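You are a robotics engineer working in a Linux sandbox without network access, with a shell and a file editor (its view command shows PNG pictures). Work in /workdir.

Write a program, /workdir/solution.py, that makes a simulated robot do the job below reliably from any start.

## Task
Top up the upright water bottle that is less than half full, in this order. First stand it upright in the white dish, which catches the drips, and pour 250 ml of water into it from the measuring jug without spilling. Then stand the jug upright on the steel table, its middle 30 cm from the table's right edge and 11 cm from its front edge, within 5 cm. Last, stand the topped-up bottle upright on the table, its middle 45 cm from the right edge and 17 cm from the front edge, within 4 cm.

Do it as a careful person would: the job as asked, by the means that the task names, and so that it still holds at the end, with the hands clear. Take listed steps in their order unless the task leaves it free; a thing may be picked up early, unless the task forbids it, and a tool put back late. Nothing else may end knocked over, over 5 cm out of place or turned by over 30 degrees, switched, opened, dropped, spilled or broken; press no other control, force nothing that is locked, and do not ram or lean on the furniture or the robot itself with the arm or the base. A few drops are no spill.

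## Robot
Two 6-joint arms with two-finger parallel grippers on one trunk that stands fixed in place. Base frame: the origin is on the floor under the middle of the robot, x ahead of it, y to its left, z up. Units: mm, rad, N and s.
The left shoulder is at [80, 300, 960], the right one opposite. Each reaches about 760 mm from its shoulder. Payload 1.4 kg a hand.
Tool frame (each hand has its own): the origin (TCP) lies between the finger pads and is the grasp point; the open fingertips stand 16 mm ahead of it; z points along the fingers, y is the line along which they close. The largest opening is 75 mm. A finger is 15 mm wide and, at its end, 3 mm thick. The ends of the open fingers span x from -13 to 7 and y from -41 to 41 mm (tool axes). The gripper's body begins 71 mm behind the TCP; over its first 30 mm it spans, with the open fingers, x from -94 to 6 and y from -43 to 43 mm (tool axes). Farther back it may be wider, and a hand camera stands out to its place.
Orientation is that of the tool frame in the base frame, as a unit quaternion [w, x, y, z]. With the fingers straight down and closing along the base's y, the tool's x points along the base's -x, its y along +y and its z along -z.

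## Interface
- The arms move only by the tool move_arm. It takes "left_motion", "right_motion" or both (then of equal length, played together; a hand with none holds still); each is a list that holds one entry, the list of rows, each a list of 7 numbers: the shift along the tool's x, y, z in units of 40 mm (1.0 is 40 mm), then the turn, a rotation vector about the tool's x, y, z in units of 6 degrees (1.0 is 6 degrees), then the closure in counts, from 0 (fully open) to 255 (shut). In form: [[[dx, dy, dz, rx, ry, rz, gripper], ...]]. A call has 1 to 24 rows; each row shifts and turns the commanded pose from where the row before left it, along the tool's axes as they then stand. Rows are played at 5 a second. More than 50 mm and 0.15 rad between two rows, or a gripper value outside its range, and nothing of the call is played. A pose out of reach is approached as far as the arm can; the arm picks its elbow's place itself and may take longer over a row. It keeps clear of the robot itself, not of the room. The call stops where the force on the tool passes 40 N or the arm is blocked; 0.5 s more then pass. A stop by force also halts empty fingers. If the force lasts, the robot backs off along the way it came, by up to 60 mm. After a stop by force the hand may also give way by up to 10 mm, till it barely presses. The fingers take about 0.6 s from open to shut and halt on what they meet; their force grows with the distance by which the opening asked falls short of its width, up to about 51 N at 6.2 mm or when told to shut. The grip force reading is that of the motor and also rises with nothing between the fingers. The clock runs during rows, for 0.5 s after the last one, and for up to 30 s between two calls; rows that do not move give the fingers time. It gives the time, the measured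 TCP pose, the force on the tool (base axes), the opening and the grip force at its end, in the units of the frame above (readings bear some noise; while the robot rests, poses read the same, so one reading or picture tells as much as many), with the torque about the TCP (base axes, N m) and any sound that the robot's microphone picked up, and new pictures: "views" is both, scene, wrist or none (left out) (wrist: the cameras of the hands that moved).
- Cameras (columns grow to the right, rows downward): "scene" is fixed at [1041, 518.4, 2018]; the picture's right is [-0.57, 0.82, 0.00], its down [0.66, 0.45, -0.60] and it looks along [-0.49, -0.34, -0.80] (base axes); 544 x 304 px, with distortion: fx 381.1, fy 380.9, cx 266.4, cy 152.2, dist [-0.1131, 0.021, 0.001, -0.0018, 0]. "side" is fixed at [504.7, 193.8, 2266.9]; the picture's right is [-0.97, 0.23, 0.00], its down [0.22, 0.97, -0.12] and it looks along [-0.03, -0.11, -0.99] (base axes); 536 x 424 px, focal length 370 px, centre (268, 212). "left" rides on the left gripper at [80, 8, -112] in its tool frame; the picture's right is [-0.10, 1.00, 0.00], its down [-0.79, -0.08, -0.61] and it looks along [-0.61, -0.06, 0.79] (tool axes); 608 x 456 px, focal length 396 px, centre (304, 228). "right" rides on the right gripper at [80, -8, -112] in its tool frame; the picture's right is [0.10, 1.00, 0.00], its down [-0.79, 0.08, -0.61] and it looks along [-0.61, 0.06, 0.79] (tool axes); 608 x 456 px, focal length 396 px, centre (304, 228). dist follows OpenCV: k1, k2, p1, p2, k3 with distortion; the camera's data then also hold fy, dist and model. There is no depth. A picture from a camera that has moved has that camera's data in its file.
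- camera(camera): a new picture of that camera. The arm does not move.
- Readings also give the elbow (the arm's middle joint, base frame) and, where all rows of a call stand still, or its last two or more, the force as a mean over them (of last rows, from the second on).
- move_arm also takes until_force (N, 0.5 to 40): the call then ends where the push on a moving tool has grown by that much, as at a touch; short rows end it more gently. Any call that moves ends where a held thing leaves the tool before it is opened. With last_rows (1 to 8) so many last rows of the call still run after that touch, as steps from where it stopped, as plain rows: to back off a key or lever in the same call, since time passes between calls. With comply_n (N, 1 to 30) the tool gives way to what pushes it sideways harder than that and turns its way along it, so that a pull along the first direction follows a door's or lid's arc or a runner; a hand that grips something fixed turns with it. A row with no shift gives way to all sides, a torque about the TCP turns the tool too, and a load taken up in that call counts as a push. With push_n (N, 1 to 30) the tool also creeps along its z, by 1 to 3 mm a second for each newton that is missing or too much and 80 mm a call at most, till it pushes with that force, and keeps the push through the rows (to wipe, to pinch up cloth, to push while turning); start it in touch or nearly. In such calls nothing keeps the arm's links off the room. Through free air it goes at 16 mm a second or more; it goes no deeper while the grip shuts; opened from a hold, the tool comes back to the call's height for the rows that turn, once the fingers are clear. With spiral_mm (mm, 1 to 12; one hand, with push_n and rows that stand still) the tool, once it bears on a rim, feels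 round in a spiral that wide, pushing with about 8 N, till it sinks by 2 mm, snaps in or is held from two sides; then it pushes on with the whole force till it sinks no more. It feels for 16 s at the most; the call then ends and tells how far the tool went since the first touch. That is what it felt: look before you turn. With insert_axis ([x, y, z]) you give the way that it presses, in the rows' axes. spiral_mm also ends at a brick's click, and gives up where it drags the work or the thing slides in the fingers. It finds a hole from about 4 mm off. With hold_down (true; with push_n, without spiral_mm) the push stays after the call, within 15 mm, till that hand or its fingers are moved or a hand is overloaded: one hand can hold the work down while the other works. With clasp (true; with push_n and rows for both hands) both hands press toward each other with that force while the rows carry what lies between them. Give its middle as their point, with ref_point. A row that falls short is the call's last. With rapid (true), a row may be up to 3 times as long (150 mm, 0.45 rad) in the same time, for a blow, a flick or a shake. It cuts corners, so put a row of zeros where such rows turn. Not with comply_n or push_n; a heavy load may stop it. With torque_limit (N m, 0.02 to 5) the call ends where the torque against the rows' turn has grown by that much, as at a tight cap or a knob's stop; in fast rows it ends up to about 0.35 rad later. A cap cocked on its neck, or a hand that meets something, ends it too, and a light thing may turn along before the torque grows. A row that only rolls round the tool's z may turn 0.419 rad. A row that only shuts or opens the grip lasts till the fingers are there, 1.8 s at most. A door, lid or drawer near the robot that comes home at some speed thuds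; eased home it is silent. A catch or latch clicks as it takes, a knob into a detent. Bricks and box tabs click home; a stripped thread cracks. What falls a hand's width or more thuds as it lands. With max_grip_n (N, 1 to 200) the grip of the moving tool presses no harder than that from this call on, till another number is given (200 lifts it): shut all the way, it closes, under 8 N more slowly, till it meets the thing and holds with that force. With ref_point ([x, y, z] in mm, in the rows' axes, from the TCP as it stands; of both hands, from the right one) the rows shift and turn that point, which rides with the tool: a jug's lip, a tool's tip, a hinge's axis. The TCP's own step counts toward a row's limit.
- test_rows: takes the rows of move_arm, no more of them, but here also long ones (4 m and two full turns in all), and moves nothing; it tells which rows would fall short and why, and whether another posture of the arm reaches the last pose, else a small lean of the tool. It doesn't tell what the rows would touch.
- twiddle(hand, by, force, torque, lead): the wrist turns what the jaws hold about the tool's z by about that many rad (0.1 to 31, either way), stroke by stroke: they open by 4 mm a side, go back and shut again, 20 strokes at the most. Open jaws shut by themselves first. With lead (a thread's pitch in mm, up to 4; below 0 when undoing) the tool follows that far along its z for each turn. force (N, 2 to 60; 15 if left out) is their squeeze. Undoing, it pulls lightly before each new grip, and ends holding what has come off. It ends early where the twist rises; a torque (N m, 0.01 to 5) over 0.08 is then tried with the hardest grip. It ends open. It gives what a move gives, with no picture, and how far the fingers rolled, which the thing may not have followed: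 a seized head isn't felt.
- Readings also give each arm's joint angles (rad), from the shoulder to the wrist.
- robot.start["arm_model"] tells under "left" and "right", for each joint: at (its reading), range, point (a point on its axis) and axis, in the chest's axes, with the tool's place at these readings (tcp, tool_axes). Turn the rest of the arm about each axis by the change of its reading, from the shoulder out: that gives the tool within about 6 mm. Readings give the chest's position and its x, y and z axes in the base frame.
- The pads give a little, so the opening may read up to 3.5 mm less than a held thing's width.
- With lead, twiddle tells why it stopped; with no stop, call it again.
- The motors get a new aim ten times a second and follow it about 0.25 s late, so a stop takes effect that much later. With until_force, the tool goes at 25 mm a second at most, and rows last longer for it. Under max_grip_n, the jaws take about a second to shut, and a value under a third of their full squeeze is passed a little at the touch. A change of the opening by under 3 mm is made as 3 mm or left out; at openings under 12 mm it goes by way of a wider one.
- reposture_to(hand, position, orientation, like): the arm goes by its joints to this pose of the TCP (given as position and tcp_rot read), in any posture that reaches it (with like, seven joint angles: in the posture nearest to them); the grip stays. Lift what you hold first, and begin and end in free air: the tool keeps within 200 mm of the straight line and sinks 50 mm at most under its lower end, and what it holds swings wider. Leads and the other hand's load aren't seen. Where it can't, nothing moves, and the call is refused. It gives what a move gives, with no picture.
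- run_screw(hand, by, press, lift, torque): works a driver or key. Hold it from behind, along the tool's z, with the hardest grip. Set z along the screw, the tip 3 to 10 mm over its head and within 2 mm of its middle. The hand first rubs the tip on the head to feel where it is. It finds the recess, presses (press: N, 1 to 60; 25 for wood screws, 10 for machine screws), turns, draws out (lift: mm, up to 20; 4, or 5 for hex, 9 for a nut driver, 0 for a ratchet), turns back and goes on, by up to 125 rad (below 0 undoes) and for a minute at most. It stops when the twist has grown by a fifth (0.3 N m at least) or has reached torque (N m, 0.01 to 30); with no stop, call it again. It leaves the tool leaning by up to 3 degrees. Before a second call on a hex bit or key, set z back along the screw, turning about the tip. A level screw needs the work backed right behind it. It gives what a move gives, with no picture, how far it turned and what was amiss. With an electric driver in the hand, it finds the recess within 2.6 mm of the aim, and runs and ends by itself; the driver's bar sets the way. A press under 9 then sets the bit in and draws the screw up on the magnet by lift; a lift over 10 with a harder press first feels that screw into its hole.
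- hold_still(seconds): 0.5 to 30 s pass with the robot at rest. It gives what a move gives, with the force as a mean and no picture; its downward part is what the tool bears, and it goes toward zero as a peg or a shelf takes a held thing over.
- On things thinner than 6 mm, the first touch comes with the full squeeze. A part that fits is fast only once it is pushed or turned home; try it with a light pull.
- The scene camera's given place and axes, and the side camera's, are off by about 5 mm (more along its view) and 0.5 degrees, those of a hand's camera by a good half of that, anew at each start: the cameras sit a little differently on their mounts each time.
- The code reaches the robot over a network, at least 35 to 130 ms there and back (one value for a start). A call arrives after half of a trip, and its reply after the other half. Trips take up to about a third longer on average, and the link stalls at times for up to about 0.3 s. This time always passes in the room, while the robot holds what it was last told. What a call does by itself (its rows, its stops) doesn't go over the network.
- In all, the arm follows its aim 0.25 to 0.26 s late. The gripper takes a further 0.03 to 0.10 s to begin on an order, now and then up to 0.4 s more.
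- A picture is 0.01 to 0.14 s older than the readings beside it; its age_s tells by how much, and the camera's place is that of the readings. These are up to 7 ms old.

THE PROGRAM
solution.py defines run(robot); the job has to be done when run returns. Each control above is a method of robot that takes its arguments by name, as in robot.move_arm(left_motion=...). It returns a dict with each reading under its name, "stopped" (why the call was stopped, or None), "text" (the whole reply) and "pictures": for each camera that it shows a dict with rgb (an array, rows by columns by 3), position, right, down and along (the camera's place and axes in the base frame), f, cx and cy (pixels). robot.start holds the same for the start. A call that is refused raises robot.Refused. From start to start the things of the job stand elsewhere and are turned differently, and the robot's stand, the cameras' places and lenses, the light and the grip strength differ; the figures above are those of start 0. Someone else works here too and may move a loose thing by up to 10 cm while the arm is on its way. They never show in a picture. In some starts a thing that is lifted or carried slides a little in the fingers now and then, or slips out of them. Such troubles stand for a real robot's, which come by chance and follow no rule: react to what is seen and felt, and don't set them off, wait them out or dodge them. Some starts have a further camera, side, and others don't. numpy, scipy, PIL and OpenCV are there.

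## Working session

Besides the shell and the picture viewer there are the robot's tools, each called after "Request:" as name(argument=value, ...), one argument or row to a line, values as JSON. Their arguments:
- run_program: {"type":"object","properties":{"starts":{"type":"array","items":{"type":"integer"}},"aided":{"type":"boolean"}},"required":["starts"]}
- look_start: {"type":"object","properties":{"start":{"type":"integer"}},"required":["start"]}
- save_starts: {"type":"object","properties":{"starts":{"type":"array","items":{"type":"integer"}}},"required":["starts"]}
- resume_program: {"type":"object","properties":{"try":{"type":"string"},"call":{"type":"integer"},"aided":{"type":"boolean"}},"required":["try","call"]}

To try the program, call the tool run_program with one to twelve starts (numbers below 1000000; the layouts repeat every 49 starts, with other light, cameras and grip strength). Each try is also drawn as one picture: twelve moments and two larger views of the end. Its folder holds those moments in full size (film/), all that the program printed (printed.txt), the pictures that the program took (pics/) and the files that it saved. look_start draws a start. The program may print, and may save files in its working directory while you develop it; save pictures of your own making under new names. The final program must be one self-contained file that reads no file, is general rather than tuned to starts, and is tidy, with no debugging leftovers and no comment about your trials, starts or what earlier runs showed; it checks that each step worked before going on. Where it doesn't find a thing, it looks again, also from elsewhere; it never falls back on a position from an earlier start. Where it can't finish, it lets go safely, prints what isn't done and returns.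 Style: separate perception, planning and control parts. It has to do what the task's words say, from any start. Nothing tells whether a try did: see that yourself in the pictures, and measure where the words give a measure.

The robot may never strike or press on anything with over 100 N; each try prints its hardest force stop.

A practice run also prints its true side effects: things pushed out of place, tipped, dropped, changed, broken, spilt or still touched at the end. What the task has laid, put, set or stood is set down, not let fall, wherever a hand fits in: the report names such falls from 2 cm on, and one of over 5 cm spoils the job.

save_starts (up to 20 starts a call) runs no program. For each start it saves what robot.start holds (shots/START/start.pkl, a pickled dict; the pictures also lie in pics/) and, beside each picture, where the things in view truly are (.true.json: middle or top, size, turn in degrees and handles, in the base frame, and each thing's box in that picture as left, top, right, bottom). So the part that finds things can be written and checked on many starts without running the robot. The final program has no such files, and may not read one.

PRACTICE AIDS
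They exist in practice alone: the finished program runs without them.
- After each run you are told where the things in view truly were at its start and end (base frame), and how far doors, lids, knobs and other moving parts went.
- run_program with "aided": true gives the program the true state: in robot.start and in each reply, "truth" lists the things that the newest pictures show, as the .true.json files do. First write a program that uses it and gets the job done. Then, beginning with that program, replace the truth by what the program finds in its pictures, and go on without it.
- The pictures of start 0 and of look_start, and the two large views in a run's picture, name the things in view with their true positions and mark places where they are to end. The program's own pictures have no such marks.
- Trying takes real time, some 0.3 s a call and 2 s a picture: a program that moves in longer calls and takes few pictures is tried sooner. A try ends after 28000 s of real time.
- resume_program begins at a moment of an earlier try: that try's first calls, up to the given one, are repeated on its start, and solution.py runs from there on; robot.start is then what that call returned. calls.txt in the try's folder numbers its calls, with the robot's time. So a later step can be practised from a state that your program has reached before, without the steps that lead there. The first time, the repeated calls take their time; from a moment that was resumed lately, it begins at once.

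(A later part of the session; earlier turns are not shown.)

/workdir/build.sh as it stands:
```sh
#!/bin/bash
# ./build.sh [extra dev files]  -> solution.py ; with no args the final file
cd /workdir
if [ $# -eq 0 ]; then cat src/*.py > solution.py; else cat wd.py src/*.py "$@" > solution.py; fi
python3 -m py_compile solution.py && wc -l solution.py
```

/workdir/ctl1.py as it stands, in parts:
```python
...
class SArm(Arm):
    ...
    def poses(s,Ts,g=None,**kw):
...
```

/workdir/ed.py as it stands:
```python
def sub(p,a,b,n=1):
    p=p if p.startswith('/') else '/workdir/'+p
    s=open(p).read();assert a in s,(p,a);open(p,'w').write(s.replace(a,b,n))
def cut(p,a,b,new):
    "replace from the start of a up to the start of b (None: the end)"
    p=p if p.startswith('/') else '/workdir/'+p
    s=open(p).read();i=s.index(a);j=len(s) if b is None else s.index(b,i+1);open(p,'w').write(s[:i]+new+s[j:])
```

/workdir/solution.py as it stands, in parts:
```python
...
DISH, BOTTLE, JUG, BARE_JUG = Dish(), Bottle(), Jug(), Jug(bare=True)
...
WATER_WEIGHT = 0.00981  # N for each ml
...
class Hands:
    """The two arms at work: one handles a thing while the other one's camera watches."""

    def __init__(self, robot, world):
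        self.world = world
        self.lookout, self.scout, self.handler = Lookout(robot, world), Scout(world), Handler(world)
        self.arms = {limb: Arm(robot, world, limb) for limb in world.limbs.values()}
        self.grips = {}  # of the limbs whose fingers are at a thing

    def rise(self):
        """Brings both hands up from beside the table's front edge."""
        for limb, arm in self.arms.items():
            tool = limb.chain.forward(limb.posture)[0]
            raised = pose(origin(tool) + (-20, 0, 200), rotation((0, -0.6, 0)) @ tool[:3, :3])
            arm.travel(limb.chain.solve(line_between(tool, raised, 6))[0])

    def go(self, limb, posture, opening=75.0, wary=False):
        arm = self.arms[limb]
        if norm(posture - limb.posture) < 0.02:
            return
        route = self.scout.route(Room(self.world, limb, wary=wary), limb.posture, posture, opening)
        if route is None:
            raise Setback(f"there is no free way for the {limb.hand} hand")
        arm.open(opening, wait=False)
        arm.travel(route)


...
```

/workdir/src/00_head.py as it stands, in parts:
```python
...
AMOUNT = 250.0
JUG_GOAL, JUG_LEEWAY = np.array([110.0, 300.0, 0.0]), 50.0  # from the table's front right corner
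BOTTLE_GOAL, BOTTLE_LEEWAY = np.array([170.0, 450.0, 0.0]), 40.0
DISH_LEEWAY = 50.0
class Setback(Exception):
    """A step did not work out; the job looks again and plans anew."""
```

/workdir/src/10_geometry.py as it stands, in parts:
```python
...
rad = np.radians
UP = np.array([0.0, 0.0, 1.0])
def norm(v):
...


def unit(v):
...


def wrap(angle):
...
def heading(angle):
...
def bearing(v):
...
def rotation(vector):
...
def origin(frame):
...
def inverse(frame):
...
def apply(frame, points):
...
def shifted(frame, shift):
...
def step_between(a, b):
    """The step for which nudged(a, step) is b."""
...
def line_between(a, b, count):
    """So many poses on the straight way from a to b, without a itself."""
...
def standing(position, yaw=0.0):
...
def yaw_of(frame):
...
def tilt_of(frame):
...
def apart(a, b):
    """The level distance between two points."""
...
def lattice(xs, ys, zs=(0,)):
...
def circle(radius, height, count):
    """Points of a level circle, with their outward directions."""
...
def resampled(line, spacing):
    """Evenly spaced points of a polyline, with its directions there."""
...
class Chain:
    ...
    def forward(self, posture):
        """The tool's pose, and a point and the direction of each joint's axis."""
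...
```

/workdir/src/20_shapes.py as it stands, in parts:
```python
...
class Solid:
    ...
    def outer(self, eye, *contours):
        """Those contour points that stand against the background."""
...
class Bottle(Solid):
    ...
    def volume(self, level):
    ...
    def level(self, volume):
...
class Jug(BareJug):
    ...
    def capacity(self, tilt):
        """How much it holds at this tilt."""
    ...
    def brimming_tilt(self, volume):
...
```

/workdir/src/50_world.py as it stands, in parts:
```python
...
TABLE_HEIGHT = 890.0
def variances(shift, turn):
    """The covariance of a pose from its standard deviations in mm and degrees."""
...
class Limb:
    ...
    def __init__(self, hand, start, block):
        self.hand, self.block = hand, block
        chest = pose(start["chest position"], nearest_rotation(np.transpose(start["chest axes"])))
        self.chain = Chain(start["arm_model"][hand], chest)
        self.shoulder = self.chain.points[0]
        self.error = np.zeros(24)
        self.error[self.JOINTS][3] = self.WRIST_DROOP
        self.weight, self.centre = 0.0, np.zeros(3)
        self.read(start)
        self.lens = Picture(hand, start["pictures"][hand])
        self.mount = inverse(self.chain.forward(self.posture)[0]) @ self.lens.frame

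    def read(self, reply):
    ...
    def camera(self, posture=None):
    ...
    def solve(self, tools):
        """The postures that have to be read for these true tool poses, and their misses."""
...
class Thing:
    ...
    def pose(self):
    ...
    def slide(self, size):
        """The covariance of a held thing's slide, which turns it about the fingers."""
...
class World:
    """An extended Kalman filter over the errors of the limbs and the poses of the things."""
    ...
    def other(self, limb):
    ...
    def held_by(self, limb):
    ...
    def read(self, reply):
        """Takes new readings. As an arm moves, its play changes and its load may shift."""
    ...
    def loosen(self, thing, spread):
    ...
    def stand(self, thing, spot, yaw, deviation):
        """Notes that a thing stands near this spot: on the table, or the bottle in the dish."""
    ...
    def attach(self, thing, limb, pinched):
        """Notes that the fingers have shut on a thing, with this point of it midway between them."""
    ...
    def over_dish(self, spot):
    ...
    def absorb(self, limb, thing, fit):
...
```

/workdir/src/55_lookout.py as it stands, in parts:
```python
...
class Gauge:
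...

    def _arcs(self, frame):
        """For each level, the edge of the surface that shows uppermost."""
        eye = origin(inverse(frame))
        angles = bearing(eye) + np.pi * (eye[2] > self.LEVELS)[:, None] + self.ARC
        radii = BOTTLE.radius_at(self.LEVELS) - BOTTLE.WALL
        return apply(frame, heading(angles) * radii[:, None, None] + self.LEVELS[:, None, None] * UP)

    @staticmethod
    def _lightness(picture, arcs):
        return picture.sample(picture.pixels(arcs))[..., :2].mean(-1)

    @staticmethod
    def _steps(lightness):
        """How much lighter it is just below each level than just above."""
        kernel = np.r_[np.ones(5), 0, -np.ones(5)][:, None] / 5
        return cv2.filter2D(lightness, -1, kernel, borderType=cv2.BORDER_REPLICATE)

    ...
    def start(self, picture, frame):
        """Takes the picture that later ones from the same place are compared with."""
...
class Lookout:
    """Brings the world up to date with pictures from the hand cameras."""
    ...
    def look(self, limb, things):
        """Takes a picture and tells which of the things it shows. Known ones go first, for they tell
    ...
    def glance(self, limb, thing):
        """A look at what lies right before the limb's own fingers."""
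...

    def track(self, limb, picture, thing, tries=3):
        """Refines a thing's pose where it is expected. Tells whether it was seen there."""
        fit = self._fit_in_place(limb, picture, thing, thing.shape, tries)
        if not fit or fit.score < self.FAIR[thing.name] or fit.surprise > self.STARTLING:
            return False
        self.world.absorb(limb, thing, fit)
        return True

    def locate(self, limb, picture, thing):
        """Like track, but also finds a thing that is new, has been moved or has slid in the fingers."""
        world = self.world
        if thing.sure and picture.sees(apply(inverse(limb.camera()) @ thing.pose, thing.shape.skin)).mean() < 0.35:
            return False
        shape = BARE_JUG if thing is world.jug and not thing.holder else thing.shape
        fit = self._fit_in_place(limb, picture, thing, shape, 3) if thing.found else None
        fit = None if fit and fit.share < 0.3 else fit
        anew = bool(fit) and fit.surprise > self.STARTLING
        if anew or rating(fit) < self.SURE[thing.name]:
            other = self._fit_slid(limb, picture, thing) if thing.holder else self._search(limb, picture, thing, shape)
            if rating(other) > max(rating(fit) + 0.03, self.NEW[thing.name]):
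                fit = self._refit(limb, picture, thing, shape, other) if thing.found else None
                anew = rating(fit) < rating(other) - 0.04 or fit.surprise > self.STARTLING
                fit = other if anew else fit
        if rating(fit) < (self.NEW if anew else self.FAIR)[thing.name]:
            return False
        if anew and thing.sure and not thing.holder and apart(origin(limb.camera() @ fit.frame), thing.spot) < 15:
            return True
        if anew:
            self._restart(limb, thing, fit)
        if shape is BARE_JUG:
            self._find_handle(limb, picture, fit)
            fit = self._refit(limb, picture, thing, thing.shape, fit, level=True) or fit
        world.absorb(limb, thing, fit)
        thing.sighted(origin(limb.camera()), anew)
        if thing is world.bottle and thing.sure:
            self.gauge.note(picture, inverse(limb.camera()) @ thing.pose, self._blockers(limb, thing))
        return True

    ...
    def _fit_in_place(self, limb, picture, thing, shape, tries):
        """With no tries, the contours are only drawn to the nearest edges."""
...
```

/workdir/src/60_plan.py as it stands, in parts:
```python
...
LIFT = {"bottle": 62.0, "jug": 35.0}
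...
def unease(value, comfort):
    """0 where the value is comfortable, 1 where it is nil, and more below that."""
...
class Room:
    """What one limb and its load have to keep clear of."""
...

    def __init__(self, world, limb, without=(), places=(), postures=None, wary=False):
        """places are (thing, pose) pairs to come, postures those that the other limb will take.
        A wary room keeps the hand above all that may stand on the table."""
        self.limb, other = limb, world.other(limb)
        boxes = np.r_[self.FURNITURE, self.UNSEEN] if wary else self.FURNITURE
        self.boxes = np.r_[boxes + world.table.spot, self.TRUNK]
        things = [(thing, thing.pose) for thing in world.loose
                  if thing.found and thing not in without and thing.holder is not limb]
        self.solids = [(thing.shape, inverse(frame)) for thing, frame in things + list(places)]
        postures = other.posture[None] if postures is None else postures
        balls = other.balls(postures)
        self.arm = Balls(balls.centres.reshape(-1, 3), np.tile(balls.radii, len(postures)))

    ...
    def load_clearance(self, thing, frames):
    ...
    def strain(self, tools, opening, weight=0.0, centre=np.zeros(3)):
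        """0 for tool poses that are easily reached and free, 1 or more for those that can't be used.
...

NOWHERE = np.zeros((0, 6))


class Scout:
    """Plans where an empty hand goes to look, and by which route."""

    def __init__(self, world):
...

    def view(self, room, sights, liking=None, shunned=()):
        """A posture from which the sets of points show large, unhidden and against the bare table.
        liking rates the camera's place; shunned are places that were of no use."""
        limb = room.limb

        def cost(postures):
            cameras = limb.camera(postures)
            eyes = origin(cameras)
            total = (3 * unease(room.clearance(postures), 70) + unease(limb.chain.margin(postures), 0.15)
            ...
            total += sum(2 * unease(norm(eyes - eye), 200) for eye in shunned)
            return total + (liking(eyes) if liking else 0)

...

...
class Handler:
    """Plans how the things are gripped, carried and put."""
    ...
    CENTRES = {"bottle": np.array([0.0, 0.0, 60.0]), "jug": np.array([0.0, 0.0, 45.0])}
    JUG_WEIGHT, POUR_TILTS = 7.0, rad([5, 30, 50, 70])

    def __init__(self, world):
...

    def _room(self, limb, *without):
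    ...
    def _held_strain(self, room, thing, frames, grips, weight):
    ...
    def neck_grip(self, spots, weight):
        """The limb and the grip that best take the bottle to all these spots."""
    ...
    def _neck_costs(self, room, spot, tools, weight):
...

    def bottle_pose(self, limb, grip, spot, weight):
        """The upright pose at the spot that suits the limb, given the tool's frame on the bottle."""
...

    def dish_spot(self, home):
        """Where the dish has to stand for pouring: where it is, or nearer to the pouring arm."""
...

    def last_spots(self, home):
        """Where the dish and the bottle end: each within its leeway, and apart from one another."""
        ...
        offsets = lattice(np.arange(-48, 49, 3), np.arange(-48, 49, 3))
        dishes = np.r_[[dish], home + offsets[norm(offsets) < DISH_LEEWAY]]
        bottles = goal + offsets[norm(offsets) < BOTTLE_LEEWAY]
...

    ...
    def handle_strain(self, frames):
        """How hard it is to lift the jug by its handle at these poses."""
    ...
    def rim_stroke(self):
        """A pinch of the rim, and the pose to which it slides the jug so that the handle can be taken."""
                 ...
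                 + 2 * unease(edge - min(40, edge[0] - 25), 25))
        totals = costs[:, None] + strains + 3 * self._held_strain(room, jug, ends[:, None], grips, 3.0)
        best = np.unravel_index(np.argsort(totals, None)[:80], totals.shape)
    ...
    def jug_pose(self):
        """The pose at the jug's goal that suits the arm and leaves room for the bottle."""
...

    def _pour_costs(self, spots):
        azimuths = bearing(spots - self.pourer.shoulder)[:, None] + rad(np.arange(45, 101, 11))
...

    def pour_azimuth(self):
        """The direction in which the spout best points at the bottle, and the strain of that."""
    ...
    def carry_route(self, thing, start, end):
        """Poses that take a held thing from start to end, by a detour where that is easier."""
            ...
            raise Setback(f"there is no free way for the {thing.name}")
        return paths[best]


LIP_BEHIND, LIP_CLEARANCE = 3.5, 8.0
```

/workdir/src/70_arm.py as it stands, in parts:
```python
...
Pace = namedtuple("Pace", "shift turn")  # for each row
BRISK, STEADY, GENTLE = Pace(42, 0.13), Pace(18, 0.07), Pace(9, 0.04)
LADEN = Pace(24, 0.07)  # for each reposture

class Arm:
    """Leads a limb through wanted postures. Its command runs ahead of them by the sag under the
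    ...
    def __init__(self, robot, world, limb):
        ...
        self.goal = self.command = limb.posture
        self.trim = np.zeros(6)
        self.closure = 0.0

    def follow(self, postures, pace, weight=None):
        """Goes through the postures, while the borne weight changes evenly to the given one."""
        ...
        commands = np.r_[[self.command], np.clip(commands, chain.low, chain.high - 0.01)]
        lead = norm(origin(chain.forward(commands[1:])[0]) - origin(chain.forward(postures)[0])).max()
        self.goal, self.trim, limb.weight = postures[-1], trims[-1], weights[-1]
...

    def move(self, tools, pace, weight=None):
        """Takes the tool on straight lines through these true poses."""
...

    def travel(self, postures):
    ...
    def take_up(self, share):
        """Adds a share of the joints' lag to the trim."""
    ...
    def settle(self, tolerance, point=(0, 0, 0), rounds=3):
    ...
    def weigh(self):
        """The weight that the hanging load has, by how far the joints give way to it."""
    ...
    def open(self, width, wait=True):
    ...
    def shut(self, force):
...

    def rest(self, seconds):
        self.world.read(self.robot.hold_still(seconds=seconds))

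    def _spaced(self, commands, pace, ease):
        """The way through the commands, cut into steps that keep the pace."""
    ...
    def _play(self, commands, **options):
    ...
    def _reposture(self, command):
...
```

```bash
cd /workdir; cat > src/80_skills.py <<'E'
# ======================================================================================
# Control: looking, taking, carrying and putting down
# ======================================================================================

class Hands:
    """The two arms at work: one handles a thing while the other one's camera watches."""

    def __init__(self, robot, world):
        self.world = world
        self.lookout, self.scout, self.handler = Lookout(robot, world), Scout(world), Handler(world)
        self.arms = {limb: Arm(robot, world, limb) for limb in world.limbs.values()}
        self.grips = {}  # of the limbs whose fingers are at a thing

    # ----- empty hands

    def rise(self):
        """Brings both hands up from beside the table's front edge."""
        for limb, arm in self.arms.items():
            tool = limb.chain.forward(limb.posture)[0]
            raised = pose(origin(tool) + (-20, 0, 200), rotation((0, -0.6, 0)) @ tool[:3, :3])
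            arm.travel(limb.chain.solve(line_between(tool, raised, 6))[0])

    def go(self, limb, posture, opening=75.0):
        if norm(posture - limb.posture) < 0.02:
            return
        route = self.scout.route(Room(self.world, limb), limb.posture, posture, opening)
        if route is None:
            raise Setback(f"there is no free way for the {limb.hand} hand")
        self.arms[limb].open(opening, wait=False)
        self.arms[limb].travel(route)

    def view(self, limb, sights, liking=from_above, shunned=()):
        self.go(limb, self.scout.view(Room(self.world, limb), sights, liking, shunned))

    def watch(self, limb, tools, places, sights=None, liking=from_above):
        """Takes the other hand to a view of the places, (thing, pose) pairs, and out of the way of
        this limb, whose tool is to pass these poses."""
        watcher = self.world.other(limb)
        postures = np.r_[[limb.posture], limb.solve(np.array(tools))[0]]
        sights = sights or [apply(frame, thing.shape.skin) for thing, frame in places]
        self.go(watcher, self.scout.view(Room(self.world, watcher, places=places, postures=postures), sights, liking))

    def seek(self, thing):
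        """Makes sure of a thing's pose, looking from up to four places."""
        near = min(self.world.limbs.values(), key=lambda limb: apart(limb.shoulder, thing.spot))
        shunned = [] if thing.first_eye is None else [thing.first_eye]
        for limb in (near, self.world.other(near)) * 2:
            self.view(limb, [apply(thing.pose, thing.shape.skin)], shunned=shunned)
            self.lookout.look(limb, self.world.loose)
            if thing.sure:
                return
            shunned.append(origin(limb.camera()))
        thing.found = False
        raise Setback(f"the {thing.name} is not to be seen")

    # ----- taking and letting go

    def take(self, limb, thing, grip, later=(), near=()):
        """Grips a thing. It is to pass the later poses; the near things are kept in view as well."""
        arm, planned = self.arms[limb], thing.pose
        self.watch(limb, [planned @ grip.stand_off] + [frame @ grip.frame for frame in (planned, *later)],
                   [(thing, frame) for frame in (planned, *later)] + [(other, other.pose) for other in near])
        self.go(limb, limb.solve(thing.pose @ grip.stand_off)[0], grip.opening)
        self._make_sure(limb, thing, planned)
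        self.grips[limb] = grip
        arm.take_up(0.7)
        arm.move(thing.pose @ np.array([grip.stand_off, grip.frame]), STEADY)
        self._make_sure(limb, thing, planned)
        arm.take_up(0.7)
        arm.move(thing.pose @ grip.frame, GENTLE)
        arm.settle(3)
        arm.shut(grip.force)
        if not self.holds(limb):
            raise Setback(f"the fingers missed the {thing.name}")
        self.world.attach(thing, limb, origin(grip.frame))
        limb.centre = apply(thing.frame, Handler.CENTRES[thing.name])

    def _make_sure(self, limb, thing, planned):
        """Checks by both cameras that a thing still stands where the grip was planned for."""
        watched = self.lookout.look(self.world.other(limb), [thing])
        step = step_between(planned, thing.pose)
        if not thing.sure or norm(step[:3]) > 25 or not thing.shape.ROUND and abs(step[5]) > rad(15):
            raise Setback(f"the {thing.name} has been moved")
        if not self.lookout.glance(limb, thing) and not watched:
            thing.sure = False
            raise Setback(f"the {thing.name} is not where it was")

    def holds(self, limb):
        narrowest, widest = self.grips[limb].widths
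        return narrowest <= limb.opening <= widest

    def let_go(self, limb):
        """Takes the load off the arm, opens the fingers and draws them back."""
        arm, grip, thing = self.arms[limb], self.grips[limb], self.world.held_by(limb)
        if limb.weight:
            arm.follow(arm.goal[None], STEADY, 0.0)
        if thing:
            self.world.stand(thing, thing.spot, yaw_of(thing.pose), 8)
        arm.open(grip.opening)
        del self.grips[limb]
        arm.move(limb.tool(arm.goal) @ inverse(grip.frame) @ grip.stand_off, STEADY)

    # ----- held things

    def lift(self, thing, weight, height):
        """Takes up a thing's weight, of which a guess is given, and raises it."""
        arm = self.arms[thing.holder]
        arm.follow(arm.goal[None], STEADY, weight)
        arm.move(shifted(thing.holder.tool(arm.goal), UP * height), STEADY)
        for _ in range(3):
            if abs(arm.miss()[2]) > 8 and self.holds(thing.holder):
                arm.follow(arm.goal[None], STEADY, np.clip(arm.weigh(), 0.2, 13))
        self.world.loosen(thing, thing.slide(1))
        self.check(thing)

    def check(self, thing, *near):
        """Makes sure of the hold, and looks how the thing sits in the fingers. Tells which things were seen."""
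        if not self.holds(thing.holder):
            raise Setback(f"the {thing.name} has slipped out")
        return self.lookout.look(self.world.other(thing.holder), [*near, thing])

    def lead(self, thing, frames, pace=STEADY, weight=None):
        """Takes a held thing on straight lines through these poses."""
        self.arms[thing.holder].move(frames @ inverse(thing.frame), pace, weight)

    def carry(self, thing, frame):
        limb = thing.holder
        self.lead(thing, self.handler.carry_route(thing, limb.tool(self.arms[limb].goal) @ thing.frame, frame))
        self.arms[limb].settle(5, origin(thing.frame), rounds=2)

    def hover(self, thing, place, height, *near):
        """Brings a held thing upright above the pose that place() gives by the newest pictures."""
        for _ in range(4):
            self.carry(thing, shifted(place(), UP * height))
            self.check(thing, *near)
            if apart(thing.spot, origin(place())) < 8 and tilt_of(thing.pose) < rad(3.5):
                return
        raise Setback(f"the {thing.name} can't be brought over its place")

    def put(self, thing, frame):
        """Sets a held thing down from above and lets go of it."""
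        limb = thing.holder
        if thing.spot[2] > origin(frame)[2] + 18:
            self.lead(thing, shifted(frame, UP * 10))
        self.lead(thing, frame, GENTLE)
        self.let_go(limb)

    def free(self, limb):
        """Sets down what the limb holds at the nearest free place, and clears the hand."""
        arm, thing = self.arms[limb], self.world.held_by(limb)
        if thing and limb.weight and self.holds(limb):
            frame = self.handler.free_pose(thing)
            if apart(thing.spot, origin(frame)) > 10:
                self.carry(thing, shifted(frame, UP * LIFT[thing.name]))
            self.put(thing, frame)
        elif limb in self.grips:
            arm.follow(limb.posture[None], STEADY, 0.0)
            self.let_go(limb)


E
cat > src/85_pour.py <<'E'
# ======================================================================================
# Control: pouring
# ======================================================================================

class Pour:
    """Tilts the lifted jug about its lip, which the watching camera keeps over the bottle's mouth,
    until the level in the bottle has risen by the amount."""
    FLOW, LEAST_FLOW = 15.0, 4.0  # ml for each s
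    BEAT = 1.1  # the time of one step and one picture, and about that of ending the stream
    SHORTFALL = 10.0
    BACK = 35.0  # of the lip from the mouth, before and after

    def __init__(self, hands):
        self.hands, self.world, self.lookout, self.gauge = hands, hands.world, hands.lookout, hands.lookout.gauge
        self.jug, self.bottle = self.world.jug, self.world.bottle
        self.limb = self.jug.holder
        self.arm, self.watcher = hands.arms[self.limb], self.world.other(self.limb)
        self.water = (self.arm.weigh() - JUG.EMPTY_WEIGHT) / WATER_WEIGHT + self.gauge.poured  # with what is poured
        self.first_weight = self.limb.weight + self.gauge.poured * WATER_WEIGHT
        self.dry_tilt = JUG.brimming_tilt(self.water - self.gauge.poured + 120)  # up to which no water runs
        self.tilt = max(self.dry_tilt - rad(10), 0.0)
        self.azimuth = hands.handler.pour_azimuth()[0]
        self.usual_score, self.blind_looks = 0.0, 0

    def run(self):
        self._approach()
        try:
            for _ in range(3):
                self._stream()
                self._pause()
                if self.gauge.poured > AMOUNT - self.SHORTFALL:
                    break
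        finally:
            if self.hands.holds(self.limb):
                self._aim(self.tilt - rad(8))
                self._aim(self.tilt, self.BACK)

    def _pose(self, tilt, back=0.0):
        return Handler.pouring_pose(apply(self.bottle.pose, BOTTLE.MOUTH), self.azimuth, tilt, back)

    def _approach(self):
        """Brings the jug near, and finds how it lies to the bottle from ahead and then from the side."""
        self._watch(rad(5), [self.jug.pose, *line_between(self.jug.pose, self._pose(self.tilt, self.BACK), 3)])
        self._check_bottle()
        self.hands.carry(self.jug, self._pose(self.tilt, self.BACK))
        self._check_bottle()
        self._watch(rad(60), [self.jug.pose])
        if self.jug not in self._check_bottle():
            raise Setback("the jug's lip is not to be seen")
        self._aim(self.tilt)
        self.gauge.start(self.lookout.picture(self.watcher), inverse(self.watcher.camera()) @ self.bottle.pose)

    def _watch(self, angle, way):
        """Takes the watcher to a view from this angle off the spout's direction."""
        def liking(eyes):
            sights = eyes - apply(self.bottle.pose, BOTTLE.MOUTH)
            return 1.5 * wrap(bearing(sights) - self.azimuth - angle) ** 2 + ((sights[:, 2] - 60) / 120) ** 2

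        tilts = [self.tilt, JUG.brimming_tilt(self.water - AMOUNT - 100)]
        frames = [*way, *(self._pose(tilt) for tilt in tilts)]
        bottle = apply(self.bottle.pose, np.concatenate([circle(30, height, 5)[0] for height in (60, 120, 180, 233)]))
        rims = [apply(self._pose(tilt), JUG.rim[0]) for tilt in tilts]
        self.hands.watch(self.limb, [frame @ inverse(self.jug.frame) for frame in frames],
                         [(self.jug, frame) for frame in frames],
                         [bottle, bottle, *rims, apply(self._pose(self.dry_tilt), JUG.skin)], liking)

    def _check_bottle(self):
        before = self.bottle.spot
        seen = self.hands.check(self.jug, self.bottle)
        if self.bottle not in seen or apart(before, self.bottle.spot) > 20:
            self.bottle.sure = self.world.dish.sure = False
            raise Setback("the bottle is not where it was")
        return seen

    def _stream(self):
        """Tilts on, and more slowly toward the end, till the water on its way makes up the amount."""
        record = [(self.world.clock - self.BEAT, self.gauge.poured)]
        for _ in range(70):
            miss = self._look()
            record = record[-2:] + [(self.world.clock, self.gauge.poured)]
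            flow = max(record[-1][1] - record[0][1], 0) / (record[-1][0] - record[0][0])
            missing = AMOUNT - self.gauge.poured
            if missing < flow * self.BEAT + 2:
                return
            if self.tilt > rad(88) or self.water - JUG.capacity(self.tilt) > self.gauge.poured + 300:
                raise Setback("the level in the bottle doesn't rise")
            wanted = np.clip(missing / 5, self.LEAST_FLOW, self.FLOW)
            release = max(wanted * self.BEAT + 1.1 * (wanted - flow), 0)
            tilt = max(JUG.brimming_tilt(JUG.capacity(self.tilt) - release), min(self.tilt + rad(4), self.dry_tilt))
            self._aim(tilt if miss < 5 or tilt <= self.dry_tilt else self.tilt)
        raise Setback("the pouring takes too long")

    def _pause(self):
        """Ends the stream, lets the last drops fall and reads the calm level."""
        self.dry_tilt = self.tilt - rad(3)
        self._aim(self.tilt - rad(7))
        for _ in range(2):
            self._aim(self.tilt)
            self._look()

    def _look(self):
        """Follows the bottle, the jug and the level. Gives how far the lip is off its place."""
        lookout, watcher = self.lookout, self.watcher
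        if not self.hands.holds(self.limb):
            raise Setback("the jug has slipped out")
        picture = lookout.picture(watcher)
        if not lookout.track(watcher, picture, self.bottle, tries=0):
            self._check_bottle()
        score = lookout.track(watcher, picture, self.jug, tries=0, least=0.8 * self.usual_score)
        seen = score or lookout.locate(watcher, picture, self.jug)
        self.usual_score, self.blind_looks = score, 0 if seen else self.blind_looks + 1
        if self.blind_looks > 3:
            raise Setback("the jug's lip is not to be seen")
        self.gauge.read(picture)
        return apart(apply(self.jug.pose, JUG.LIP), apply(self._pose(self.tilt), JUG.LIP))

    def _aim(self, tilt, back=0.0):
        self.tilt = max(tilt, 0.0)
        self.limb.centre = apply(self.jug.frame, Handler.CENTRES["jug"] + (25 * self.tilt, 0, 0))
        self.arm.take_up(0.5)
        self.hands.lead(self.jug, self._pose(self.tilt, back),
                        weight=self.first_weight - self.gauge.poured * WATER_WEIGHT)


E
cat > src/90_job.py <<'E'
# ======================================================================================
# The job
# ======================================================================================

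class Job:
    """Takes the first step that is not done, judged by what the cameras have seen, until none is left."""
    ZONES = [("right", 300), ("right", 570), ("left", 620), ("left", 350), ("left", 780), ("right", 160)]
    MOST_STEPS, MOST_SETBACKS = 40, 8
    HOVER = 10.0  # of the bottle's foot over the dish's floor while it draws the dish along

    def __init__(self, robot):
        self.robot, self.world = robot, World(robot.start)
        self.hands = Hands(robot, self.world)
        self.handler, self.lookout, self.gauge = self.hands.handler, self.hands.lookout, self.hands.lookout.gauge
        self.dish_home = None  # from the table's corner, noted before the dish is first drawn away
        self.looked_from = []

    def run(self):
        setbacks = 0
        for count in range(self.MOST_STEPS):
            try:
                step = self.next_step() if count else self.hands.rise
                if step is None or setbacks > self.MOST_SETBACKS:
                    break
                step()
            except (Setback, self.robot.Refused) as trouble:
                print(f"Setback: {trouble}")
                setbacks += 1
                self.free_hands()
        self.free_hands()
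        undone = self.undone()
        print("Not done: " + "; ".join(undone) if undone else f"Done: poured {self.gauge.poured:.0f} ml.")

    def free_hands(self):
        for limb in self.world.limbs.values():
            for _ in range(3):
                try:
                    self.hands.free(limb)
                    break
                except (Setback, self.robot.Refused) as trouble:
                    print(f"Setback: {trouble}")

    # ----- the state of the job

    def next_step(self):
        world = self.world
        if not world.table.found:
            return self.find_table
        if not world.jug.holder and not all(thing.sure for thing in world.loose):
            return self.find_things
        if not self.is_filled() and not self.is_bottle_ready():
            return self.stand_bottle_in_dish
        if not self.is_filled() or not self.is_jug_placed():
            if not world.jug.holder:
                return self.take_jug if self.handler.handle_strain(world.jug.pose) < 0.5 else self.turn_jug
            return self.stand_jug if self.is_filled() else self.pour
        if not self.is_bottle_placed() or not self.is_dish_home():
            return self.stand_bottle_on_table
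        return None

    def undone(self):
        checks = [(self.is_filled(), f"the pouring ({self.gauge.poured:.0f} ml are in)"),
                  (self.is_jug_placed(), "standing the jug at its place"),
                  (self.is_bottle_placed(), "standing the bottle at its place"),
                  (self.is_dish_home(), "putting the dish back")]
        return [name for done, name in checks if not done]

    def is_filled(self):
        return self.gauge.poured > AMOUNT - 2 * Pour.SHORTFALL

    def is_bottle_ready(self):
        return self.world.over_dish(self.world.bottle.spot) and self.handler.pour_azimuth()[1] < 0.9

    def is_jug_placed(self):
        jug = self.world.jug
        return (jug.sure and not jug.holder
                and apart(apply(jug.pose, JUG.MIDDLE), self.world.table.spot + JUG_GOAL) < JUG_LEEWAY - 8)

    def is_bottle_placed(self):
        bottle = self.world.bottle
        return (bottle.sure and not bottle.holder and not self.world.over_dish(bottle.spot)
                and apart(bottle.spot, self.world.table.spot + BOTTLE_GOAL) < BOTTLE_LEEWAY - 3)

    def is_dish_home(self):
        return apart(self.world.dish.spot, self.home()) < DISH_LEEWAY - 2

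    def home(self):
        return self.world.dish.spot if self.dish_home is None else self.world.table.spot + self.dish_home

    # ----- looking

    def find_table(self):
        right, corner = self.world.limbs["right"], self.world.table.spot
        self.hands.view(right, [corner + lattice((-65, 5, 75, 145), (-80, -30, 30, 90))],
                        lambda eyes: norm((eyes - corner - (45, 150, 0)) * (0.01, 0.005, 0)), self.looked_from)
        if not self.lookout.find_table(right):
            self.looked_from.append(origin(right.camera()))
            raise Setback("the table's corner is not to be seen")

    def find_things(self):
        world = self.world
        first_time = not any(thing.found for thing in world.loose)
        eyes = []
        for count, (hand, middle) in enumerate(self.ZONES):
            if all(thing.found for thing in world.loose) and not (first_time and count < 4):
                break
            limb, zone = world.limbs[hand], lattice((30, 140, 250), middle + np.array([-110, 0, 110]), (0, 140))
            self.hands.view(limb, [world.table.spot + zone], shunned=self.looked_from)
            self.lookout.look(limb, world.loose)
            eyes.append(origin(limb.camera()))
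        for thing in world.loose:
            if not thing.found:
                self.looked_from += eyes
                raise Setback(f"the {thing.name} is not to be seen")
            if not thing.sure:
                self.hands.seek(thing)

    # ----- the bottle and the dish

    def stand_bottle_in_dish(self):
        bottle, dish = self.world.bottle, self.world.dish
        self.take_bottle([dish.spot + DISH.FLOOR, self.handler.dish_spot(self.home()) + DISH.FLOOR])
        self.lower_into_dish()
        self.draw_dish(self.handler.dish_spot(self.home()))
        self.set_down(bottle, standing(dish.spot + DISH.FLOOR, yaw_of(bottle.pose)), dish)

    def stand_bottle_on_table(self):
        bottle, dish = self.world.bottle, self.world.dish
        dish_spot, spot = self.handler.last_spots(self.home())
        self.take_bottle([dish_spot + DISH.FLOOR, spot])
        if apart(dish_spot, dish.spot) > 1:
            self.lower_into_dish()
            self.draw_dish(dish_spot)
            self.hands.lead(bottle, standing(dish.spot + DISH.FLOOR + np.outer((self.HOVER, LIFT["bottle"]), UP),
                                             yaw_of(bottle.pose)))
        elif bottle.spot[2] < TABLE_HEIGHT + LIFT["bottle"] / 2:
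            self.hands.lead(bottle, shifted(bottle.pose, UP * (LIFT["bottle"] - self.HOVER)))
        spot = self.handler.last_spots(self.home(), dish_stays=True)[1]
        frame = self.handler.bottle_pose(bottle, [spot])
        beside = shifted(frame, unit(spot - dish.spot) * max(108 - apart(spot, dish.spot), 0))
        self.hands.hover(bottle, lambda: beside, LIFT["bottle"], dish)
        self.hands.lead(bottle, shifted(beside, UP * self.HOVER))
        self.set_down(bottle, frame, dish)

    def take_bottle(self, spots):
        """Lifts the bottle, in the dish only a little, by the grip that suits these later spots."""
        bottle, dish = self.world.bottle, self.world.dish
        weight = BOTTLE.EMPTY_WEIGHT + WATER_WEIGHT * BOTTLE.volume(self.gauge.level)
        limb, grip = self.handler.neck_grip(spots, weight)
        later = [standing(spot + UP * LIFT["bottle"] / 2, yaw_of(bottle.pose)) for spot in spots]
        self.hands.take(limb, bottle, grip, later, near=[dish])
        self.hands.lift(bottle, weight, self.HOVER if self.world.over_dish(bottle.spot) else LIFT["bottle"])

    def lower_into_dish(self):
        bottle, dish = self.world.bottle, self.world.dish
        if bottle.spot[2] < TABLE_HEIGHT + LIFT["bottle"] / 2 and self.world.over_dish(bottle.spot):
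            return

        def place():
            return self.handler.bottle_pose(bottle, [dish.spot + DISH.FLOOR])

        self.hands.hover(bottle, place, LIFT["bottle"], dish)
        if not dish.sure and dish not in self.hands.check(bottle, dish):
            raise Setback("the dish is not to be seen")
        self.hands.lead(bottle, standing(dish.spot + DISH.FLOOR + UP * self.HOVER, yaw_of(bottle.pose)))

    def draw_dish(self, spot):
        """Slides the dish to a spot by the foot of the bottle, which hovers in it."""
        bottle, dish = self.world.bottle, self.world.dish
        for _ in range(3):
            if apart(spot, dish.spot) < 5:
                return
            self.dish_home = self.home() - self.world.table.spot
            ahead = spot + unit(spot - dish.spot) * DISH.SLACK + DISH.FLOOR + UP * self.HOVER
            self.hands.arms[bottle.holder].take_up(0.7)
            self.hands.lead(bottle, standing(ahead, yaw_of(bottle.pose)), GENTLE)
            self.world.stand(dish, spot, 0.0, 8)
            if dish not in self.hands.check(bottle, dish):
                raise Setback("the dish is not to be seen")

    # ----- the jug

    def turn_jug(self):
        """Pinches the rim and slides the jug round, so that its handle comes within reach."""
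        jug, limb = self.world.jug, self.handler.pourer
        grip, path = self.handler.rim_stroke()
        self.hands.take(limb, jug, grip, path[1::2])
        arm = self.hands.arms[limb]
        arm.follow(arm.goal[None], STEADY, Handler.SLIDING_LOAD)
        self.hands.lead(jug, path)
        self.hands.let_go(limb)
        self.world.loosen(jug, variances((8, 8, 0), (0, 0, 8)))
        self.lookout.look(self.world.other(limb), [jug])

    def take_jug(self):
        jug = self.world.jug
        self.hands.take(self.handler.pourer, jug, self.handler.handle_grip, [shifted(jug.pose, UP * LIFT["jug"])])
        self.hands.lift(jug, Handler.JUG_WEIGHT - WATER_WEIGHT * self.gauge.poured, LIFT["jug"])

    def pour(self):
        Pour(self.hands).run()

    def stand_jug(self):
        jug, frame = self.world.jug, self.handler.jug_pose()
        way = [*line_between(jug.pose, shifted(frame, UP * LIFT["jug"]), 3), frame]
        tools = [each @ inverse(jug.frame) for each in way] + [frame @ self.handler.handle_grip.stand_off]
        self.hands.watch(jug.holder, tools, [(jug, each) for each in way], [apply(frame, JUG.skin)])
        self.hands.check(jug, self.world.dish, self.world.bottle)
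        jug.holder.centre = apply(jug.frame, Handler.CENTRES["jug"])
        self.hands.hover(jug, lambda: frame, LIFT["jug"])
        self.set_down(jug, frame)

    def set_down(self, thing, frame, *near):
        watcher = self.world.other(thing.holder)
        self.hands.put(thing, frame)
        self.lookout.look(watcher, [*near, thing])


def run(robot):
    Job(robot).run()
E
python3 - <<'E'
from ed import *
p='src/55_lookout.py'
cut(p,"    def track(self","    def locate(self",'''    def track(self, limb, picture, thing, tries=3, least=0.0):
        """Refines a thing's pose where it is expected. Gives the fit's score, or 0 if it wasn't seen there."""
        fit = self._fit_in_place(limb, picture, thing, thing.shape, tries)
        if not fit or fit.score < max(self.FAIR[thing.name], least) or fit.surprise > self.STARTLING:
            return 0.0
        self.world.absorb(limb, thing, fit)
        return fit.score

''')
p='src/60_plan.py'
sub(p,'''    def __init__(self, world, limb, without=(), places=(), postures=None, wary=False):
        """places are (thing, pose) pairs to come, postures those that the other limb will take.
        A wary room keeps the hand above all that may stand on the table."""
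        self.limb, other = limb, world.other(limb)
        boxes = np.r_[self.FURNITURE, self.UNSEEN] if wary else self.FURNITURE
''','''    def __init__(self, world, limb, without=(), places=(), postures=None):
        """places are (thing, pose) pairs to come, postures those that the other limb will take.
        While a thing is missing, the hand keeps above all that may stand on the table."""
        self.limb, other = limb, world.other(limb)
        boxes = self.FURNITURE if all(thing.found for thing in world.loose) else np.r_[self.FURNITURE, self.UNSEEN]
''')
sub(p,'''NOWHERE = np.zeros((0, 6))
''','''NOWHERE = np.zeros((0, 6))


def from_above(eyes):
    return 1.5 * unease(eyes[:, 2] - TABLE_HEIGHT, 380)
''')
sub(p,"def view(self, room, sights, liking=None, shunned=()):","def view(self, room, sights, liking, shunned=()):")
sub(p,"return total + (liking(eyes) if liking else 0)","return total + liking(eyes)")
sub(p,'''    JUG_WEIGHT, POUR_TILTS = 7.0, rad([5, 30, 50, 70])
''','''    JUG_WEIGHT, SLIDING_LOAD, POUR_TILTS = 6.7, 3.0, rad([15, 30, 50, 70])
    LIP_BEHIND, LIP_CLEARANCE = 3.5, 8.0  # from the middle of the mouth, and from the bottle
''')
sub(p,"ends[:, None], grips, 3.0)","ends[:, None], grips, self.SLIDING_LOAD)")
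cut(p,"    def bottle_pose(self","    def dish_spot(self",'''    def bottle_pose(self, bottle, spots):
        """The held bottle's upright pose at the first spot, turned to suit the limb at all of them."""
        limb, grip = bottle.holder, inverse(bottle.frame)
        room = self._room(limb, bottle)
        turns = bearing(spots[0] - limb.shoulder) + self.NECK_TURNS - bearing(grip[:3, 2])
        costs = sum(self._neck_costs(room, spot, standing(spot, turns) @ grip, limb.weight)
                    + room.strain(standing(spot, turns) @ grip @ pose((0, 0, -80)), 75) for spot in spots)
        return standing(spots[0], turns[np.argmin(costs)])

''')
sub(p,"def last_spots(self, home):","def last_spots(self, home, dish_stays=False):")
sub(p,"dishes = np.r_[[dish], home + offsets[norm(offsets) < DISH_LEEWAY]]","dishes = dish[None] if dish_stays else np.r_[[dish], home + offsets[norm(offsets) < DISH_LEEWAY]]")
cut(p,"    @staticmethod\n    def pouring_pose","    def _pour_costs",'''    @classmethod
    def pouring_pose(cls, mouth, azimuth, tilt, back=0.0):
        """The jug with its lip over the mouth (or so far back), as low as is safely clear of the bottle."""
        turn = rotation((0, tilt, 0))
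        wall = (resampled(JUG.FRONT, 2)[0] - JUG.LIP) @ turn.T - (cls.LIP_BEHIND, 0, 0)
        radii, heights = BOTTLE.samples.T
        under = np.abs(wall[:, :1]) < radii + cls.LIP_CLEARANCE / 2
        rise = np.where(under, heights - BOTTLE.MOUTH[2] - wall[:, 2:], 0).max() + cls.LIP_CLEARANCE
        lip = mouth - (cls.LIP_BEHIND + back) * heading(azimuth) + rise * UP
        return standing(lip, azimuth) @ pose(axes=turn) @ pose(-JUG.LIP)

''')
cut(p,"        return paths[best]\n",None,'''        return paths[best]

    def free_pose(self, thing):
        """The nearest upright pose at which a held thing can be set down."""
        world, limb = self.world, thing.holder
        if thing is world.bottle and world.over_dish(thing.spot):
            return standing(world.dish.spot + DISH.FLOOR, yaw_of(thing.pose))
        room, steps = Room(world, limb), np.arange(-200, 201, 25)
        spots = (thing.spot + lattice(steps, steps)) * (1, 1, 0) + UP * TABLE_HEIGHT
        frames = standing(spots, yaw_of(thing.pose) + bearing(spots - limb.shoulder) - bearing(thing.spot - limb.shoulder))
        costs = (apart(spots, thing.spot) / 200 + 3 * unease(room.load_clearance(thing, frames), 20)
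                 + 3 * unease(spots[:, 0] - world.table.spot[0] - 30, 25)
                 + self._held_strain(room, thing, frames, inverse(thing.frame), limb.weight))
        return frames[np.argmin(costs)]


''')
p='src/70_arm.py'
sub(p,"LADEN = Pace(24, 0.07)  # for each reposture","LADEN, STRIDING = Pace(24, 0.07), Pace(90, 0.3)  # for each reposture")
cut(p,"        lead = norm(origin","    def move(self",'''        leads = norm(origin(chain.forward(commands[1:])[0]) - origin(chain.forward(postures)[0]))
        by_rows = max(leads.max(), self.world.other(limb).lead) < self.LARGEST_LEAD
        self.goal, self.trim, limb.weight, limb.lead = postures[-1], trims[-1], weights[-1], leads[-1]
        if by_rows:
            self._play(self._spaced(commands, pace, ease=True))
        else:
            for command in self._spaced(commands, LADEN if limb.weight else STRIDING, ease=False)[1:]:
                self._reposture(command)

''')
sub(p,'''    def rest(self, seconds):
        self.world.read(self.robot.hold_still(seconds=seconds))

''','')
sub(p,'''            self.trim = np.zeros(6)
            raise''','''            self.trim, self.limb.lead = np.zeros(6), 0.0
            raise''')
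sub('src/50_world.py',"        self.weight, self.centre = 0.0, np.zeros(3)\n","        self.weight, self.centre = 0.0, np.zeros(3)\n        self.lead = 0.0  # of the command, to bear the weight\n")
E
./build.sh; cat mock.py | head -60; cat runs/015_start14/calls.txt | tail -5; grep -rn "stopped" runs/009_start14/printed.txt | head -3
```

```text
2139 solution.py
import sys,pickle,json,glob,runpy,os,time,numpy as np
from kin import *
class Mock:
    class Refused(Exception): pass
    def __init__(s,n):
        s.start=pickle.load(open(f'/workdir/shots/{n}/start.pkl','rb'));T={}
        for f in glob.glob(f'/workdir/shots/{n}/pics/*.true.json'):
            for th in json.load(open(f))['things']: T[th['name']]=th
        s.start['truth']=list(T.values());s.r=dict(s.start);s.k={h:Kin(s.start['arm_model'][h]) for h in('left','right')};s.n=0
        s.T={h:pose(Rot.from_quat(np.roll(s.r[h+'_tcp_rot'],-1)).as_matrix(),s.r[h+'_position']) for h in s.k}
    def camera(s,camera): return s.r
    def move_arm(s,**kw):
        s.n+=1;s.r=dict(s.r)
        for h in s.k:
            if h+'_motion' not in kw: continue
            q=np.array(s.r[h+'_joint angles'])[IDX];assert len(kw[h+'_motion'][0])<=24
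            for w in kw[h+'_motion'][0]:
                w=np.array(w);assert np.linalg.norm(w[:3])*40<=50 and np.linalg.norm(w[3:6])*np.radians(6)<=.15,w
                s.T[h]=s.T[h]@pose(rotv(w[3:6]*np.radians(6)),w[:3]*40);q,e=s.k[h].ik(s.T[h],q);s.r['clock']+=.2
            F=s.k[h].fk(q);s.r[h+'_position']=F[:3,3].tolist();s.r[h+'_tcp_rot']=np.roll(Rot.from_matrix(F[:3,:3]).as_quat(),1).tolist();s.r[h+'_joint angles']=np.insert(q,2,0).tolist()
        return s.r
if __name__=='__main__':
    os.makedirs('/tmp/mock',exist_ok=True);os.chdir('/tmp/mock')
    for n in sys.argv[1:]:
        t=time.time();m=Mock(int(n));runpy.run_path('/workdir/solution.py')['run'](m);print('done',n,m.n,'calls',round(time.time()-t,1),'s')
63 71.6 s camera
64 72.5 s reposture_to
65 73.3 s reposture_to
66 73.4 s camera
67 74.3 s reposture_to
2:STOPPED stopped in row 6 (right hand): the arm was blocked; the commanded pose is now the measured one
```

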